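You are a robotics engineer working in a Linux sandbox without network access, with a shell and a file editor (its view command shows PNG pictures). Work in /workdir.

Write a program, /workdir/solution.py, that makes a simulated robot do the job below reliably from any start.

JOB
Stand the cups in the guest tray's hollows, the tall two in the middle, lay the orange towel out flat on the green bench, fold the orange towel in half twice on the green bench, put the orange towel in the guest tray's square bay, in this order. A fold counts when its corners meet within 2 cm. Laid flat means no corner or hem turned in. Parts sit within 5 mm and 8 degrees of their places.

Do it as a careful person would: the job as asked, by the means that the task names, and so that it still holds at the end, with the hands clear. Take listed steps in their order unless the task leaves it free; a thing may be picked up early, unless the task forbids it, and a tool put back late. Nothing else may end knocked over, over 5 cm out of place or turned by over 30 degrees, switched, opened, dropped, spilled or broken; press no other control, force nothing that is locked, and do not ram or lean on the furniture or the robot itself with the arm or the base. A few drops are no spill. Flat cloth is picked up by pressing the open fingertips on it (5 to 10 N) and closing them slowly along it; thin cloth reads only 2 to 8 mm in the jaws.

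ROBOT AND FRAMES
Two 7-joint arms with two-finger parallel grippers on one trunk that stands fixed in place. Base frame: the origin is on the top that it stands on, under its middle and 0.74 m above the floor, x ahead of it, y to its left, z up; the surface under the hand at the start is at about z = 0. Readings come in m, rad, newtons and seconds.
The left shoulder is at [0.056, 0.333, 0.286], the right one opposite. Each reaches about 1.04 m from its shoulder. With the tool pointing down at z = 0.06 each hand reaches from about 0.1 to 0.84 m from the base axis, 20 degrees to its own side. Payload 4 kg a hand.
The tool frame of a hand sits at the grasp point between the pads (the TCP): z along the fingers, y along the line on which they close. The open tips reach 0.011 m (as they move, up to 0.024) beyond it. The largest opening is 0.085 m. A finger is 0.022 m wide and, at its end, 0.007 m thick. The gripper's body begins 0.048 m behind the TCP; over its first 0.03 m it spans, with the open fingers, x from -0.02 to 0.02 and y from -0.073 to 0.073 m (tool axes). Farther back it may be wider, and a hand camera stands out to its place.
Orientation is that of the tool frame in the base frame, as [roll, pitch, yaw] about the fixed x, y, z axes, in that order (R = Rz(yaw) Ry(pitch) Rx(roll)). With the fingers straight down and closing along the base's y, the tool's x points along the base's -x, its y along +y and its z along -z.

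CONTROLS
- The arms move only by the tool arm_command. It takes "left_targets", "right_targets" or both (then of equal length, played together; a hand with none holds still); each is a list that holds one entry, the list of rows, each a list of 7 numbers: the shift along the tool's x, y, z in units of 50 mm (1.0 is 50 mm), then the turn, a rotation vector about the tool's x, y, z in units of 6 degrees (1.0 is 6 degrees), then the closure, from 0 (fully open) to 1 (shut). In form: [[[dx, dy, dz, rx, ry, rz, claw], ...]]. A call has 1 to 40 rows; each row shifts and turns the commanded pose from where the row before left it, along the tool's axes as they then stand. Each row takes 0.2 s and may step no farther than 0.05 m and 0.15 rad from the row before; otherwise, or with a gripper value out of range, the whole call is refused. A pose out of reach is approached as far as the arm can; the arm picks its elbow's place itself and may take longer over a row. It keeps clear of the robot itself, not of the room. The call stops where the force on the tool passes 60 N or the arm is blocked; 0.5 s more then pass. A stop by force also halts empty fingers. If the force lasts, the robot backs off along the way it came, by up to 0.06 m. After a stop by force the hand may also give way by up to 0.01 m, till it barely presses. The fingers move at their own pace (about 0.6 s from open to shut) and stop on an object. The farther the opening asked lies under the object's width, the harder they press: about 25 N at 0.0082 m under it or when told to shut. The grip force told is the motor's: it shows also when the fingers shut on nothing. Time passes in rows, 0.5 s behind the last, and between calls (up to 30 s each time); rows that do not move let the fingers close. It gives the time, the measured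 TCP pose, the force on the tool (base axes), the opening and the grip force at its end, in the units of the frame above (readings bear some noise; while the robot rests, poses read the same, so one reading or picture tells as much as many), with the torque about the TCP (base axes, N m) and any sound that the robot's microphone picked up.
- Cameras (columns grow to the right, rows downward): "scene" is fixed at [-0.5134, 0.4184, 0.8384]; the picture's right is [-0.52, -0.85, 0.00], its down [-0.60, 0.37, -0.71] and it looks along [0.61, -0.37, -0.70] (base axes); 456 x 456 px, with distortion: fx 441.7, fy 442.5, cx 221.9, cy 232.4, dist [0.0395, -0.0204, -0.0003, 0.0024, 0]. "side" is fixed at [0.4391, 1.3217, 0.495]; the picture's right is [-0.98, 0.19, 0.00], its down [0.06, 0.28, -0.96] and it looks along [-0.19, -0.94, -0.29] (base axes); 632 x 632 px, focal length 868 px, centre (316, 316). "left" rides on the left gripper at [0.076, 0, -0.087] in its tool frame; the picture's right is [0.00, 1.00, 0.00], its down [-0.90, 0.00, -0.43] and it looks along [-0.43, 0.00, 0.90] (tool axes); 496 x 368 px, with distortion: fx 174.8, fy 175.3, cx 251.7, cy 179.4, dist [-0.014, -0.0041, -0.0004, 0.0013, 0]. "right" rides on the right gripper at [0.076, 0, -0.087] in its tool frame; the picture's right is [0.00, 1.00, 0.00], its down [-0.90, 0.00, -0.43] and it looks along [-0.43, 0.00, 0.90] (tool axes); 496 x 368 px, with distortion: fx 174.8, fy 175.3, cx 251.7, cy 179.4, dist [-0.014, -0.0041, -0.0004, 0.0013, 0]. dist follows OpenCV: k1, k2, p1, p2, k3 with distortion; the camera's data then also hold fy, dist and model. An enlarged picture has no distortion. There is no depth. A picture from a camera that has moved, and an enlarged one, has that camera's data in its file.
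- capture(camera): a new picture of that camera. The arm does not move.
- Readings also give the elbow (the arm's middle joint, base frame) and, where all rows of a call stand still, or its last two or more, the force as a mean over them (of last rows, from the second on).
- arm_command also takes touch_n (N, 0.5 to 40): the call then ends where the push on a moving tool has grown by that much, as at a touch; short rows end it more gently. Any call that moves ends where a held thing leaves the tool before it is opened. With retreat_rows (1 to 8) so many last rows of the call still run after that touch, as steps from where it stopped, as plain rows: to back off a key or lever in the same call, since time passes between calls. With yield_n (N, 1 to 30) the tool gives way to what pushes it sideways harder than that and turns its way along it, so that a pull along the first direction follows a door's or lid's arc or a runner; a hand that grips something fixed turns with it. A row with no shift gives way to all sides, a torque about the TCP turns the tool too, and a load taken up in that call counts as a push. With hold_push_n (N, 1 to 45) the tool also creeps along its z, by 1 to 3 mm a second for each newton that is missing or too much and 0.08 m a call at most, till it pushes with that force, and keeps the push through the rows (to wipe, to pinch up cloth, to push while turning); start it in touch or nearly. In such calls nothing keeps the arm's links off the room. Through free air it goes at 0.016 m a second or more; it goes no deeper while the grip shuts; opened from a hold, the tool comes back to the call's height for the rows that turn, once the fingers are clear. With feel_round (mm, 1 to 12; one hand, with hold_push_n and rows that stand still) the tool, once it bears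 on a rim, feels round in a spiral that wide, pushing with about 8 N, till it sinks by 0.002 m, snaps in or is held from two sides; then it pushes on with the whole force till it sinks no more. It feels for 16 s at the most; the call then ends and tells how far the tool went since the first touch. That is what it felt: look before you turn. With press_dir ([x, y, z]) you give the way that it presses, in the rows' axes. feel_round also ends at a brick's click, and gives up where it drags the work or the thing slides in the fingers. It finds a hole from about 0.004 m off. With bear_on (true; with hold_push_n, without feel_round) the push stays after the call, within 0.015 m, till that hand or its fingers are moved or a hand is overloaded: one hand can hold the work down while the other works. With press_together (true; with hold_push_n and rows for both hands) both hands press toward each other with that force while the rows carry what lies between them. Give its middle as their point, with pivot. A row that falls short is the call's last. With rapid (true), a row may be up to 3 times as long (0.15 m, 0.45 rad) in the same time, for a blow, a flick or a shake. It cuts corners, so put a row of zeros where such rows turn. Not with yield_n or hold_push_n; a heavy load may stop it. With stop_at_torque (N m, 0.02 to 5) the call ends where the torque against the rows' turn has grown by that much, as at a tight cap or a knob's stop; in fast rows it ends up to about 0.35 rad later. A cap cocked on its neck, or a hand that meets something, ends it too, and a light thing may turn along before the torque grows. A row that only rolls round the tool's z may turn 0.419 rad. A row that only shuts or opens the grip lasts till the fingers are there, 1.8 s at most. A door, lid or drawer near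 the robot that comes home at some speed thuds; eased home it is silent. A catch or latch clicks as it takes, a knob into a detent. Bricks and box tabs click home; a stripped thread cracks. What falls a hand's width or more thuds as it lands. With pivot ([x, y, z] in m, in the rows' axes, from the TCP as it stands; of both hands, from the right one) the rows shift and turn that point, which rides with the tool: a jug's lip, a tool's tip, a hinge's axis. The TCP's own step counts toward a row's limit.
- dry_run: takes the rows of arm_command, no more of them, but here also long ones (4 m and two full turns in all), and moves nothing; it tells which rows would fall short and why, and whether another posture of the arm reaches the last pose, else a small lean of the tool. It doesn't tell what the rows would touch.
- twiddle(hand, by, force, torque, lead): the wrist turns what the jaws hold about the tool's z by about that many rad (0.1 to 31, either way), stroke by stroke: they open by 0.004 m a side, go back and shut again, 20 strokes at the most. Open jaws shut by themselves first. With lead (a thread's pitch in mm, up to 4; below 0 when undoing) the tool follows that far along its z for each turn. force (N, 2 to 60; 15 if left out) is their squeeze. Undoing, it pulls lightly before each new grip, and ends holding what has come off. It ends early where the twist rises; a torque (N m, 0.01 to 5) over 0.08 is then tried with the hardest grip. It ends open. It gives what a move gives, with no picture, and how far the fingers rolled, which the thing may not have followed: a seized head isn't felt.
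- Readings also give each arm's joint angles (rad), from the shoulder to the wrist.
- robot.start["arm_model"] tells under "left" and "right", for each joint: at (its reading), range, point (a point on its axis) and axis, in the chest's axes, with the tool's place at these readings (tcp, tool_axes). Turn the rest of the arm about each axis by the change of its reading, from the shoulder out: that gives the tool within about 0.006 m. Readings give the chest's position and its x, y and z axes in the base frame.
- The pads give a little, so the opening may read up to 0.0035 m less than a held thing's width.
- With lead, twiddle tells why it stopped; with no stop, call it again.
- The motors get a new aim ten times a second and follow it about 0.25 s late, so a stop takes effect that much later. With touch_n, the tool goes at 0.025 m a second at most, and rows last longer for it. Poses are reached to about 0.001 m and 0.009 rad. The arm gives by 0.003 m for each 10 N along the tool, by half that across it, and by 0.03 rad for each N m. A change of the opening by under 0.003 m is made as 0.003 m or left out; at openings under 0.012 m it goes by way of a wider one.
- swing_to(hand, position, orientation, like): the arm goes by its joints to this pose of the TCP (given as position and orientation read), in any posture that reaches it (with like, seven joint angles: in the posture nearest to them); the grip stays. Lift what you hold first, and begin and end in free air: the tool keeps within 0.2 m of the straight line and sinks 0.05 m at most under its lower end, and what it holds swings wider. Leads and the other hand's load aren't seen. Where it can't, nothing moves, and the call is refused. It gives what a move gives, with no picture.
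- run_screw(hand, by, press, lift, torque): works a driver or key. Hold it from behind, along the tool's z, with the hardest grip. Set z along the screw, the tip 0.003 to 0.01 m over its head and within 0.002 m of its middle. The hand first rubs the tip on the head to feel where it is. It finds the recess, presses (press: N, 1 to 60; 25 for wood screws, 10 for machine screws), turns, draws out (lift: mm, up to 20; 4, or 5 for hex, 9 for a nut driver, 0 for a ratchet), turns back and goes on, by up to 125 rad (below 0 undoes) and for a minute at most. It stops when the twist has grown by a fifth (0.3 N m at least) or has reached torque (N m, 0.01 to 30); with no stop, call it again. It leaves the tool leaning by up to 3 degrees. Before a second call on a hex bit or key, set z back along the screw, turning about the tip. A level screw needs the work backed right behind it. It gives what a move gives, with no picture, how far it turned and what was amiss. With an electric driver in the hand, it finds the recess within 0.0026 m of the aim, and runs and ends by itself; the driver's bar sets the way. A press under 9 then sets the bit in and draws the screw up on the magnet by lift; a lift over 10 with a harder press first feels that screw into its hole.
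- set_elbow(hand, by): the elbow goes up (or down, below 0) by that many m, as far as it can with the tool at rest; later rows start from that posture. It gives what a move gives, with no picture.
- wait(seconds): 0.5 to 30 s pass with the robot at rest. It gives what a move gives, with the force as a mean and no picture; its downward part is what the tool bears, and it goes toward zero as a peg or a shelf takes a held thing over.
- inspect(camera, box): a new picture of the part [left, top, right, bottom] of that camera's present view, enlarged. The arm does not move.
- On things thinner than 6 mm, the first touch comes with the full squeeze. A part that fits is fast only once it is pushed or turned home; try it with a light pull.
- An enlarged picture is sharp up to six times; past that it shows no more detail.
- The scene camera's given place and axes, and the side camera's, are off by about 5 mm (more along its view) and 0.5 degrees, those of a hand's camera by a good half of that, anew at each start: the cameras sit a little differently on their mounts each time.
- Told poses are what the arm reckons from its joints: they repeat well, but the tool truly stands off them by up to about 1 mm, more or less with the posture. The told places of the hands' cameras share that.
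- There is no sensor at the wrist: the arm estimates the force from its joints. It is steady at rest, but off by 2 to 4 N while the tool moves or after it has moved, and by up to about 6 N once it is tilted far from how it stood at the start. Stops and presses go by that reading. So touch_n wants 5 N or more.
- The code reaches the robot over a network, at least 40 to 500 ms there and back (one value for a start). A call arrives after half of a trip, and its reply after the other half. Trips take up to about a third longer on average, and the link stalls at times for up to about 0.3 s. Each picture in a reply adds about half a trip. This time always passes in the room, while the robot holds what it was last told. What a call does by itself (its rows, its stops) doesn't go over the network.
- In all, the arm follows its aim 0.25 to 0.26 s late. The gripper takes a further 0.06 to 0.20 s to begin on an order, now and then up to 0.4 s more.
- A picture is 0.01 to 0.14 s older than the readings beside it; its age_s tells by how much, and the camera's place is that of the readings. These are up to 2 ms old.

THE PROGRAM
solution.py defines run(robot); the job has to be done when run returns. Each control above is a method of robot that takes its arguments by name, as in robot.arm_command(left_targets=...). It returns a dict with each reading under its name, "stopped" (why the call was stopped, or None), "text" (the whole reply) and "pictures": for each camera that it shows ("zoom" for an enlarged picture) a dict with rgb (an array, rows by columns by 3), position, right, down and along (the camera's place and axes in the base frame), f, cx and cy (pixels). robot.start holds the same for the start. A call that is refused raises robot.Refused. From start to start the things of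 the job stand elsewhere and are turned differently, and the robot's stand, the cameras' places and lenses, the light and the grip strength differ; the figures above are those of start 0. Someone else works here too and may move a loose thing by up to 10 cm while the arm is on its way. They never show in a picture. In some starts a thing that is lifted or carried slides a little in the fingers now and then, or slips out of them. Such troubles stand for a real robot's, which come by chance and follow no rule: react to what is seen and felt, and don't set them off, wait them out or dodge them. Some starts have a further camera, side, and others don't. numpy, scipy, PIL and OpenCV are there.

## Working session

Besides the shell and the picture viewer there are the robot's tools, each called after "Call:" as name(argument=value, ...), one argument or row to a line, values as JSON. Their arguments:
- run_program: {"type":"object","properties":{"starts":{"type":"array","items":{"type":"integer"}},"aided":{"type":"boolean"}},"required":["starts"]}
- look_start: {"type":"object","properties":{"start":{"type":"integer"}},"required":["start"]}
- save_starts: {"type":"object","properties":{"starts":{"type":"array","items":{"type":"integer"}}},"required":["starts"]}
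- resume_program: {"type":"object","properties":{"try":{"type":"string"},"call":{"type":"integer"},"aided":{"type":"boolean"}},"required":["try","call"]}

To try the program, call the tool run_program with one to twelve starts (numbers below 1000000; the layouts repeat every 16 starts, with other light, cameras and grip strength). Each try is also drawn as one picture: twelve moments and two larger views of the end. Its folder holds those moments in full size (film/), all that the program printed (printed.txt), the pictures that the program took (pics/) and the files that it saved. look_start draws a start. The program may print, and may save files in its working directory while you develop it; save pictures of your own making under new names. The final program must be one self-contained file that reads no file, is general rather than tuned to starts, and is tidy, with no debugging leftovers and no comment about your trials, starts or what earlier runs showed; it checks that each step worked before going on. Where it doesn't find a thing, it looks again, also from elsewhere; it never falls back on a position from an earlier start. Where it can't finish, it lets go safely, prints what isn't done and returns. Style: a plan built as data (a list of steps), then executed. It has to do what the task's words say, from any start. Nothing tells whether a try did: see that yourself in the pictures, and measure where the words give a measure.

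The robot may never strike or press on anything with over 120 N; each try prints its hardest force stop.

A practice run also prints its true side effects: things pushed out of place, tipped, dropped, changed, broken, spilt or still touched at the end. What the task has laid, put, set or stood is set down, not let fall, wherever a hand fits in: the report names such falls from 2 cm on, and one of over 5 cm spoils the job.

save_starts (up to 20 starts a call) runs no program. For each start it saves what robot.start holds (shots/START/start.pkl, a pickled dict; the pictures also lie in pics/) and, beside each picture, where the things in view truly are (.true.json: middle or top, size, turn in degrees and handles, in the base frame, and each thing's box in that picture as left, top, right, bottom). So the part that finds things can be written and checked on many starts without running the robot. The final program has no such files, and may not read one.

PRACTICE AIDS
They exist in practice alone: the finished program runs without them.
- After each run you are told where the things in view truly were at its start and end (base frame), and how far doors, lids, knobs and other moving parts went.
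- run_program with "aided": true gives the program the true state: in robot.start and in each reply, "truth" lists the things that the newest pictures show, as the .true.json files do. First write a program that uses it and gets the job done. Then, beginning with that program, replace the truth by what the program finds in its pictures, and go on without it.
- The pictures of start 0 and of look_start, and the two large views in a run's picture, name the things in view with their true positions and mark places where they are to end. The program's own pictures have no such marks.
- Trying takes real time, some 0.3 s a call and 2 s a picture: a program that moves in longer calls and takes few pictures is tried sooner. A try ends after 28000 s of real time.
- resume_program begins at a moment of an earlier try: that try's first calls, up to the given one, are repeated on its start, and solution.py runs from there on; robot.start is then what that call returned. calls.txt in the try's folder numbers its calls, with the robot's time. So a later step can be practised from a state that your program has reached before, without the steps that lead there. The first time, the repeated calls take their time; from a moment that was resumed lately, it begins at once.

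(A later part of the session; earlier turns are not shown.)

```bash
cd /workdir; for r in 057 058 059 060 061 062 063 064 065 066 067 069 070; do echo -n "$r: "; for d in $(ls -d runs/${r}_start* 2>/dev/null| sort -t t -k3 -n); do awk '/DONE fold the towel in half$/{f=1} f&&/^HELD/{printf "%s ",$2; exit}' $d/log.txt 2>/dev/null; done; echo; done; ls dev
```

```text
057: 
058: 
059: 
060: 
061: 
062: 
063: [0.0037] [0.0029] [0.0027] [0.0032] [0.0028] [0.0028] [0.01] [0.003] [0.0033] [0.0092] [0.0029] [0.0032] 
064: [0.0036] [0.0028] [0.0032] [0.0034] [0.0033] [0.0097] [0.0029] [0.0109] [0.0036] [0.0036] [0.0028] [0.0036] 
065: 
066: 
067: 
069: [0.0079] [0.0029] [0.0028] [0.0028] [0.008] [0.0032] [0.0028] [0.0029] [0.0035] [0.0029] 
070: [0.0046] [0.0029] [0.0044] [0.0048] [0.0029] [0.0032] [0.0032] [0.0028] [0.0027] [0.0031] [0.0032] [0.0028] 
c1.py
callno.py
core_v1.py
cp1.py
cv.py
cz.py
cz2.py
devhead.py
devtail.py
e1.py
e10.py
e10head.py
e10lib.py
e11.py
e12.py
e13.py
e14.py
e14lib.py
e15.py
e15lib.py
e16.py
e17.py
e17lib.py
e18.py
e19.py
e2.py
e20.py
e3.py
e4.py
e5.py
e6.py
e6lib.py
e7.py
e8.py
e9.py
f1.py
f1err.py
fake.py
fk.py
fk10.py
fk11.py
fk2.py
fk3.py
fk4.py
fk5.py
fk6.py
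fk7.py
fk8.py
fk9.py
flat.py
fold_midline.py
gapchk.py
kmont.py
last.sh
lib0.py
lost.py
lost2.py
mk.sh
mk2.sh
mk3.sh
mont.py
nocups.py
o9.py
off1.py
off2.py
off3.py
off4.py
off5.py
off6.py
off7.py
off8.py
pack.py
passes.py
pm.py
pm2.py
raw.py
rs.py
s.sh
seq.py
sh.sh
short.py
slip.py
src_v23
src_v29
src_v30
src_v40
src_v41
src_v42
src_v50
src_v55
src_v56
src_v63
src_v67
src_v68
sum10.py
sum9.py
tail.py
tips.py
tp.py
trk.py
v.sh
vc.py
vm.py
x1.py
x10.py
x11.py
x12.py
x13.py
x2.py
x3.py
x4.py
x5.py
x6.py
x7.py
x8.py
x9.py
xlib.py
y1.py
y2.py
```

```bash
cd /workdir; python3 dev/trk.py 063,064 | grep -E "start|HELD|fold1|  2  " | awk '/start/{n=0; print; next} /HELD/{n++} n<2' | cut -c1-130 | paste -s -d' ' | sed 's/ \+/ /g; s/06[34]_start/\n&/g' | cut -c1-200; cat dev/rs.py | head -40; cat dev/callno.py
```

```text
063_start76 fold1 [4, -1, 1] [-4, -12, 23] fold1 [17, 7, 0] [2, 2, 17] HELD [0.0037] 2 [493, -196, 1] [19, 6, 0] [-3, -28, 0] [-1, -13, 12] top 0.033 gap 40/40 2 [494, -195, 1] [18, 6, 0] [-2, -29, 0]
063_start77 fold1 [6, -1, 1] [-2, -7, 11] HELD [0.0029] 2 [483, -211, 1] [6, -2, 1] [2, -10, 1] [1, -3, 14] top 0.025 gap 15/10 
063_start78 fold1 [6, 1, 2] [5, -3, 4] HELD [0.0027] 2 [479, -221, 1] [6, 0, 2] [-1, -7, 5] [-12, -6, 12] top 0.031 gap 21/19 2 [480, -221, 1] [6, 0, 2] [-1, -7, 4] [-11, -5, 11] top 0.029 gap 20/18 2
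063_start79 fold1 [2, -1, 3] [4, -6, 3] HELD [0.0032] 2 [482, -216, 1] [3, -1, 1] [2, -6, 8] [-4, 1, 11] top 0.034 gap 12/9 
063_start80 fold1 [3, 4, 2] [-4, -3, 2] HELD [0.0028] 2 [485, -219, 1] [4, 5, 0] [-4, -7, 7] [-8, -4, 12] top 0.034 gap 19/15 
063_start81 fold1 [2, 0, 1] [-2, -3, 12] HELD [0.0028] 2 [487, -221, 1] [3, -2, 1] [-3, -9, 3] [-6, 2, 12] top 0.032 gap 15/11 
063_start82 fold1 [-8, 16, 23] [5, 0, 8] fold1 [-3, 11, 19] [5, -1, 8] HELD [0.01] fold1 [-3, 11, 19] [3, 1, 18] 
063_start83 fold1 [5, -4, 1] [4, -7, 7] fold1 [6, -4, 1] [3, -8, 6] HELD [0.003] 2 [485, -213, 1] [5, -3, 0] [0, -7, 5] [-3, 0, 13] top 0.038 gap 16/9 
063_start84 fold1 [1, 0, 6] [4, -2, 9] HELD [0.0033] 2 [486, -219, 1] [1, -1, 1] [-7, -7, 3] [-12, -3, 11] top 0.03 gap 17/13 
063_start85 fold1 [1, 1, 1] [0, -1, 6] HELD [0.0092] fold1 [1, 1, 1] [-8, 3, 19] 
063_start86 fold1 [4, 0, 2] [-3, -2, 7] HELD [0.0029] 2 [461, -248, 1] [4, 0, 1] [-4, -8, 25] [-14, -10, 36] top 0.042 gap 41/21 
063_start87 fold1 [4, -4, 5] [0, -6, 3] HELD [0.0032] 2 [483, -239, 1] [4, -3, 3] [-1, -4, 6] [0, 2, 17] top 0.033 gap 17/6 2 [485, -238, 1] [4, -4, 3] [-1, -5, 5] [1, 0, 15] top 0.029 gap 15/6 
064_start80 fold1 [3, 3, 3] [2, -1, 1] HELD [0.0036] 2 [489, -215, 1] [5, 3, 0] [5, -52, 6] [6, -48, 7] top 0.019 gap 55/55 2 [489, -215, 1] [5, 3, 0] [5, -52, 6] [6, -48, 7] top 0.019 gap 55/55 
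064_start81 fold1 [3, -4, 1] [9, -5, 1] HELD [0.0028] 2 [486, -206, 1] [6, -3, 1] [-5, -18, 3] [-16, -10, 11] top 0.033 gap 25/23 2 [486, -206, 1] [6, -3, 1] [-4, -19, 0] [1, -19, 2] top 0.049 gap 19/
064_start82 fold1 [0, -3, 6] [3, -6, 11] HELD [0.0032] 2 [486, -213, 1] [-1, -4, 2] [2, -9, 3] [1, -5, 14] top 0.018 gap 15/9 
064_start83 fold1 [4, 0, 3] [5, -2, 8] HELD [0.0034] 2 [483, -217, 1] [4, 1, 1] [-3, -5, 4] [-7, -1, 12] top 0.021 gap 16/11 2 [483, -219, 1] [4, 0, 1] [-2, -6, 4] [-6, -5, 11] top 0.019 gap 15/11 
064_start84 fold1 [0, 2, 2] [-2, -5, 16] HELD [0.0033] 2 [490, -212, 1] [0, 2, 2] [-11, -12, 3] [-18, -15, 13] top 0.025 gap 27/25 2 [490, -212, 1] [0, 2, 2] [-10, -12, 1] [-19, -19, 9] top 0.027 gap 
064_start85 fold1 [9, -6, 4] [2, -12, 13] HELD [0.0097] 2 [490, -210, 1] [9, -4, 1] [7, -20, 0] [3, -16, 16] top 0.048 gap 23/21 
064_start86 fold1 [5, -1, 4] [2, -5, 2] HELD [0.0029] 2 [475, -235, 1] [6, 1, 0] [3, -5, 7] [-8, -19, 15] top 0.024 gap 29/24 2 [475, -235, 1] [6, 1, 0] [3, -5, 7] [-7, -16, 15] top 0.022 gap 26/21 
064_start87 fold1 [7, 1, 12] [2, -3, 2] HELD [0.0109] 2 [482, -218, 1] [8, 0, 0] [-3, -5, 5] [-11, -10, 10] top 0.03 gap 24/21 2 [482, -218, 1] [8, 0, 0] [-2, -5, 5] [-12, -11, 10] top 0.027 gap 25/23
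064_start88 fold1 [8, 1, 3] [-3, 2, 0] HELD [0.0036] 2 [501, -209, 1] [6, 4, 3] [-9, -9, 20] [-1, -16, 20] top 0.03 gap 27/21 
064_start89 fold1 [5, -2, 3] [-1, -4, 8] HELD [0.0036] 2 [457, -162, 1] [5, -2, 0] [10, -9, 2] [-2, -19, 7] top 0.026 gap 20/19 2 [457, -162, 1] [5, -2, 0] [10, -9, 2] [-4, -22, 5] top 0.026 gap 23/22
064_start90 fold1 [4, -5, 6] [4, -7, 3] HELD [0.0028] 2 [500, -210, 1] [5, -4, 1] [4, -11, 3] [-3, -12, 12] top 0.035 gap 17/12 2 [500, -210, 1] [5, -4, 1] [4, -11, 3] [-3, -12, 12] top 0.035 gap 17/1
064_start91 fold1 [5, -3, 2] [8, -1, 1] HELD [0.0036] 2 [499, -161, 1] [7, 0, 2] [8, -32, 7] [-5, -9, 17] top 0.033 gap 34/33
"""rs.py N W runs...: summary and snaps of resumed runs"""
import sys,glob,re,ast,numpy as np
from PIL import Image,ImageDraw
n,w=int(sys.argv[1]),int(sys.argv[2]); h=w*3//4; ds=[d for r in sys.argv[3:] for d in sorted(glob.glob(f'/workdir/runs/{r}*'),key=lambda d:int(d.split('start')[1]))]
rows=[]
for d in ds:
    out=[d.split('/')[-1]]
    for l in open(d+'/log.txt'):
        m=re.match(r'GAPS (\S+) along (\[.*?\]) across (\[.*?\]) (\S+) (\S+) z (\[.*?\])',l)
        if m:
            C=np.array([ast.literal_eval(m[2]),ast.literal_eval(m[3]),ast.literal_eval(m[6])]).T; D=np.linalg.norm(C[:,None]-C,axis=-1)
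            out.append(f"{m[1]}={np.sort(D,axis=1)[:,1].max() if D.max()>150 else D.max():.0f}(z{float(m[5])*1e3:.0f})")
            if m[1] in('2','bay'): o=np.argsort(C[:,2]); out.append(' '.join(','.join(str(v) for v in (C[i]-C[o[0]])*[1,-1,1]) for i in o[1:]).join('[]'))
        if l.startswith('W '): v=l.split(); out.append(f'w{1e3*float(v[2]):.1f}g{float(v[3]):.0f}')
        if l.startswith(('TROUBLE','VAR','BAY')) or 'Error' in l: out.append(l.strip())
        if l.startswith('HELD'): out.append('H'+'/'.join(str(round(1e3*x,1)) for x in ast.literal_eval(l[5:])))
    print(*out)
    fs=sorted(glob.glob(d+'/p??_*.png')); rows+=[fs[i:i+n] for i in range(0,len(fs),n)] if n else []
if n:
  W=Image.new('RGB',(n*w,h*max(len(rows),1)))
  for r,fs in enumerate(rows):
    for i,f in enumerate(fs):
        im=Image.open(f).convert('RGB'); im=im.rotate(180) if '_s-' not in f else im; im.thumbnail((w,h),Image.LANCZOS); ImageDraw.Draw(im).text((2,2),f.split('/')[-2]+' '+f.split('/')[-1][:-4],fill=(0,0,255)); W.paste(im,(w*i,h*r))
  W.save('/workdir/tmp/m.png')
import sys,glob
run,tag=sys.argv[1:3]
for d in sorted(glob.glob(f'/workdir/runs/{run}_start*'),key=lambda d:int(d.split('start')[1])):
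    t=None; out=[]; calls=[l.split() for l in open(d+'/calls.txt') if l[0].isdigit()]
    for l in open(d+'/log.txt'):
        if l.startswith('  t'): t=float(l.split()[1])
        if l.startswith('TOWEL '+tag+' '): out.append(next((f'{c[0]}({c[1]}s)' for c in calls if float(c[1])>t and c[3]=='inspect'),None))
    print(d.split('/')[-1],out)
```

```bash
cd /workdir; for r in 069 070; do for d in $(ls -d runs/${r}_start* | sort -t t -k3 -n); do grep -E "^TIPS (fold2|bay)" $d/log.txt | sed "s/^TIPS/${d##*start}/; s/, /,/g" | cut -c1-170; done; done
```

```text
209 fold2 4 est 16 [[1,-1,2],[1,-1,5],[0,1,18]] true 13/4 [[2,3,1],[1,0,3],[3,-1,3],[1,1,14]]
209 bay 4 est 18 [[-1,7,2],[-1,7,6],[14,2,11]] true 16/16 [[2,9,1],[2,6,3],[-1,7,4],[14,2,9]]
211 fold2 4 est 22 [[-2,11,2],[-2,11,2],[10,5,6],[15,3,13]] true 22/19 [[-1,13,1],[-2,11,2],[9,5,8],[15,2,13]]
211 bay 4 est 26 [[0,10,2],[0,10,2],[25,3,6]] true 51/51 [[1,11,1],[0,9,3],[25,3,6],[49,-5,12]]
212 fold2 4 est 19 [[14,-5,2],[14,-5,5],[0,4,7],[9,10,13]] true 18/18 [[11,3,1],[14,-5,4],[0,6,5],[9,11,11]]
212 bay 4 est 18 [[7,-4,2],[7,-4,6],[16,5,9],[-2,4,10]] true 18/18 [[3,4,1],[7,-3,4],[-2,5,8],[16,5,8]]
213 fold2 4 est 13 [[9,-1,2],[9,-1,6],[2,2,13]] true 14/10 [[2,4,1],[6,8,1],[9,-2,3],[2,0,12]]
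213 bay 4 est 20 [[3,16,2],[3,16,4],[14,7,4],[17,4,10]] true 21/20 [[6,18,1],[3,15,2],[15,6,2],[18,3,8]]
214 fold2 4 est 14 [[1,3,2],[1,3,9],[7,7,14]] true 11/7 [[8,7,1],[3,2,2],[2,4,7],[8,7,11]]
214 bay 4 est 25 [[2,9,2],[2,9,9],[24,2,11]] true 27/26 [[3,15,1],[2,9,2],[3,9,7],[25,2,8]]
216 fold2 4 est 14 [[6,-2,2],[6,-2,2],[-2,5,6],[2,2,15]] true 13/11 [[6,1,1],[6,-3,2],[-2,5,6],[3,2,14]]
216 bay 4 est 19 [[6,5,2],[6,5,3],[1,12,11],[17,2,12]] true 18/18 [[7,9,1],[6,6,2],[2,13,10],[17,3,11]]
217 fold2 4 est 10 [[-1,6,2],[-1,6,3],[6,-1,5],[3,6,12]] true 13/12 [[3,10,1],[-1,6,2],[6,-2,4],[3,6,9]]
217 bay 4 est 22 [[1,14,2],[1,14,7],[21,7,10]] true 22/21 [[4,17,1],[2,14,2],[16,6,2],[22,6,7]]
218 fold2 4 est 4 [[1,0,2],[1,0,6]] true 11/10 [[8,7,1],[6,3,2],[1,0,5],[0,3,7]]
218 bay 4 est 17 [[1,12,2],[1,12,3],[15,3,7]] true 19/19 [[1,13,1],[19,5,2],[16,3,6],[18,4,7]]
219 fold2 4 est 15 [[1,7,2],[1,7,3],[8,2,5],[11,1,12]] true 16/13 [[3,12,1],[1,7,2],[8,2,5],[12,2,10]]
219 bay 4 est 29 [[3,14,2],[3,14,3],[15,8,7],[29,5,10]] true 30/29 [[3,18,1],[3,14,2],[15,9,6],[29,5,9]]
224 fold2 4 est 27 [[-1,12,2],[-1,12,5],[22,-2,5],[4,9,14]] true 27/27 [[23,3,1],[0,13,2],[23,-2,3],[6,11,9]]
224 fold2 4 est 27 [[-1,12,2],[-1,12,4],[22,-2,5],[6,9,12]] true 27/27 [[1,13,1],[22,3,1],[23,-3,3],[8,10,9]]
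224 bay 4 est 22 [[12,1,2],[12,1,6],[-1,12,11],[19,3,11]] true 21/21 [[12,5,1],[13,1,5],[1,14,9],[20,4,9]]
224 bay 4 est 21 [[12,-1,2],[12,-1,5],[-1,11,10],[18,1,11]] true 21/21 [[12,4,1],[12,0,5],[0,11,9],[19,2,9]]
227 fold2 4 est 10 [[1,-1,2],[1,-1,2],[1,1,12]] true 11/4 [[4,1,1],[2,-2,2],[3,0,7],[2,0,12]]
227 bay 4 est 16 [[1,16,2],[1,16,6],[11,6,10]] true 14/14 [[6,16,1],[2,13,2],[2,16,5],[12,6,9]]
228 fold2 4 est 28 [[3,-1,2],[3,-1,2],[-4,16,3],[5,6,27]] true 29/20 [[2,1,1],[-5,17,2],[2,-2,3],[2,9,29]]
228 fold2 4 est 16 [[4,0,2],[4,0,2],[0,6,16]] true 20/19 [[2,2,1],[3,-1,3],[-1,18,3],[-2,5,18]]
228 bay 4 est 22 [[3,4,2],[3,4,3],[-3,14,4],[14,2,10]] true 21/20 [[3,5,1],[3,4,2],[-2,15,3],[14,2,9]]
228 bay 4 est 19 [[3,4,2],[3,4,2],[-5,11,5],[10,3,13]] true 18/16 [[3,6,1],[2,4,2],[-5,11,4],[9,3,13]]
229 fold2 4 est 26 [[22,3,2],[22,3,4],[-2,11,8],[3,14,17]] true 29/29 [[22,2,1],[25,1,2],[-2,10,6],[3,13,15]]
229 fold2 4 est 26 [[23,3,2],[23,3,4],[-1,11,8],[4,14,16]] true 29/29 [[23,3,1],[25,1,2],[-2,10,6],[4,13,14]]
229 bay 4 est 23 [[8,5,2],[8,5,4],[13,3,5],[-6,12,14],[7,10,15]] true 24/21 [[8,4,1],[13,3,2],[7,9,13],[-6,12,13]]
229 bay 4 est 24 [[10,5,2],[10,5,3],[16,3,3],[-5,12,11],[8,11,15]] true 23/22 [[11,4,1],[16,3,2],[-5,12,9],[7,10,14]]
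230 fold2 4 est 4 [[0,3,2],[0,3,6]] true 14/13 [[12,5,1],[12,-1,3],[0,2,4],[0,4,7]]
230 fold2 4 est 2 [[-1,4,2],[-1,4,5]] true 14/13 [[11,5,1],[11,-1,3],[-1,3,4],[-1,4,7]]
230 bay 4 est 8 [[-1,4,2],[-1,4,10]] true 10/8 [[6,5,1],[6,1,2],[-2,3,6],[-1,3,8]]
231 fold2 4 est 9 [[3,2,2],[3,2,4],[0,5,5],[4,7,10]] true 8/7 [[6,5,1],[2,2,3],[-1,5,4],[3,8,7]]
231 bay 4 est 9 [[0,8,2],[0,8,4],[4,9,10]] true 8/7 [[6,8,1],[4,4,2],[-1,8,4],[4,9,7]]
232 fold2 4 est 13 [[4,-1,2],[4,-1,5],[-1,5,10],[4,6,13]] true 12/10 [[8,4,1],[4,-1,2],[-2,5,8],[3,6,11]]
232 bay 4 est 21 [[4,3,2],[4,3,4],[21,2,10],[2,9,14]] true 21/21 [[7,8,1],[4,3,2],[21,2,8],[1,9,12]]
232 bay 4 est 19 [[4,3,2],[4,3,5],[19,2,11],[2,10,13]] true 19/19 [[8,8,1],[5,3,2],[19,2,9],[1,10,12]]
233 fold2 4 est 6 [[1,0,2],[1,0,3],[1,2,8]] true 18/17 [[1,0,1],[18,3,1],[16,0,2],[1,2,7]]
233 fold2 4 est 6 [[0,2,2],[0,2,8]] true 18/17 [[-1,0,1],[16,3,1],[14,0,2],[-1,2,7]]
233 bay 4 est 9 [[-2,3,2],[-2,3,7],[2,3,11]] true 10/7 [[2,9,1],[2,7,2],[-2,3,5],[2,3,9]]
234 fold2 4 est 10 [[0,3,2],[0,3,5],[1,6,12]] true 13/9 [[8,2,1],[7,-1,3],[-1,3,5],[0,6,10]]
234 bay 4 est 10 [[1,6,2],[1,6,4],[3,7,12]] true 10/8 [[8,6,1],[6,3,3],[0,5,5],[3,7,10]]
235 fold2 4 est 21 [[18,-2,2],[18,-2,3],[-1,6,7]] true 21/20 [[18,-2,1],[16,2,1],[0,6,6],[2,7,8]]
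235 fold2 4 est 21 [[19,-1,1],[19,-1,2],[0,7,4],[2,7,9]] true 21/20 [[18,-2,1],[17,2,1],[-1,6,5],[1,7,9]]
235 bay 4 est 16 [[13,2,1],[13,2,2],[-1,8,7],[4,7,11]] true 16/15 [[11,5,1],[13,2,1],[-1,9,6],[4,8,10]]
237 fold2 4 est 10 [[-1,3,2],[-1,3,2],[1,2,12]] true 10/5 [[4,2,1],[1,1,2],[-1,3,3],[1,3,11]]
237 bay 4 est 16 [[1,9,2],[1,9,3],[15,3,8]] true 16/15 [[4,9,1],[3,8,2],[1,9,3],[15,3,9]]
237 bay 4 est 17 [[1,9,2],[1,9,3],[14,2,10]] true 16/15 [[4,9,1],[3,8,2],[1,9,3],[15,3,9]]
238 fold2 4 est 10 [[2,2,2],[2,2,4],[2,4,12]] true 12/9 [[10,2,1],[3,1,2],[10,-2,3],[3,3,10]]
238 bay 4 est 10 [[-1,5,2],[-1,5,4],[2,5,12]] true 10/8 [[8,5,1],[1,5,2],[8,2,3],[4,6,10]]
```

```bash
cd /workdir; for r in 063 064 065 066 067 068 069 070; do for d in $(ls -d runs/${r}_start* 2>/dev/null| sort -t t -k3 -n); do grep -E "^TIPS fold1" $d/log.txt 2>/dev/null | sed "s/^TIPS/$r ${d##*start}/; s/, /,/g" ; done; done > tmp/f1.txt; wc -l tmp/f1.txt; awk '{split($9,a,"/"); if ($6>16 || a[1]>16) print}' tmp/f1.txt | cut -c1-150; python3 - <<'E'
import glob,re,ast,numpy as np
G=[]
for r in ('063','064','065','066','067','068','069','070'):
  for d in glob.glob(f'/workdir/runs/{r}_start*'):
    try: L=open(d+'/log.txt').read().split('\n')
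    except: continue
    for l in L:
        m=re.match(r'GAPS 1 along (\[.*?\]) across (\[.*?\]) (\S+) (\S+) z (\[.*?\])',l)
        if m:
            C=np.array([ast.literal_eval(m[k]) for k in (1,2,5)]).T; D=np.linalg.norm(C[:,None]-C,axis=-1); G.append((round(np.sort(D,axis=1)[:,1].max()),r,d.split('start')[1])); break
print(len(G),sorted(G)[::-1][:20])
E
```

```text
76 tmp/f1.txt
063 76 fold1 4 est 24 [[1,11,1],[1,11,2],[18,8,18]] true 26/13 [[1,10,1],[13,14,24]]
063 76 fold1 4 est 19 [[-2,16,2],[-2,16,2],[5,-2,3]] true 18/18 [[5,-3,1],[-2,14,1]]
063 76 fold1 4 est 2 [[3,7,1],[3,7,2]] true 17/3 [[2,6,1],[0,4,18]]
063 82 fold1 4 est 34 [[1,7,2],[1,7,6],[35,4,7]] true 29/18 [[1,6,5],[17,14,28]]
063 82 fold1 4 est 32 [[1,6,2],[1,6,6],[33,4,6],[11,8,24]] true 22/11 [[1,6,5],[12,9,24]]
064 84 fold1 4 est 0 [[2,12,2],[2,12,2]] true 17/5 [[2,11,1],[7,13,17]]
064 85 fold1 4 est 2 [[-2,8,2],[-2,8,5]] true 18/12 [[-2,7,6],[10,5,19]]
59 [(29, '063', '82'), (26, '063', '76'), (18, '064', '85'), (17, '067', '84'), (17, '066', '84'), (17, '064', '84'), (16, '069', '208'), (15, '068', '94'), (14, '070', '237'), (14, '068', '93'), (14, '068', '92'), (14, '068', '32'), (14, '064', '87'), (13, '070', '229'), (13, '064', '82'), (13, '063', '81'), (13, '063', '77'), (12, '070', '238'), (12, '068', '97'), (11, '069', '212')]
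```

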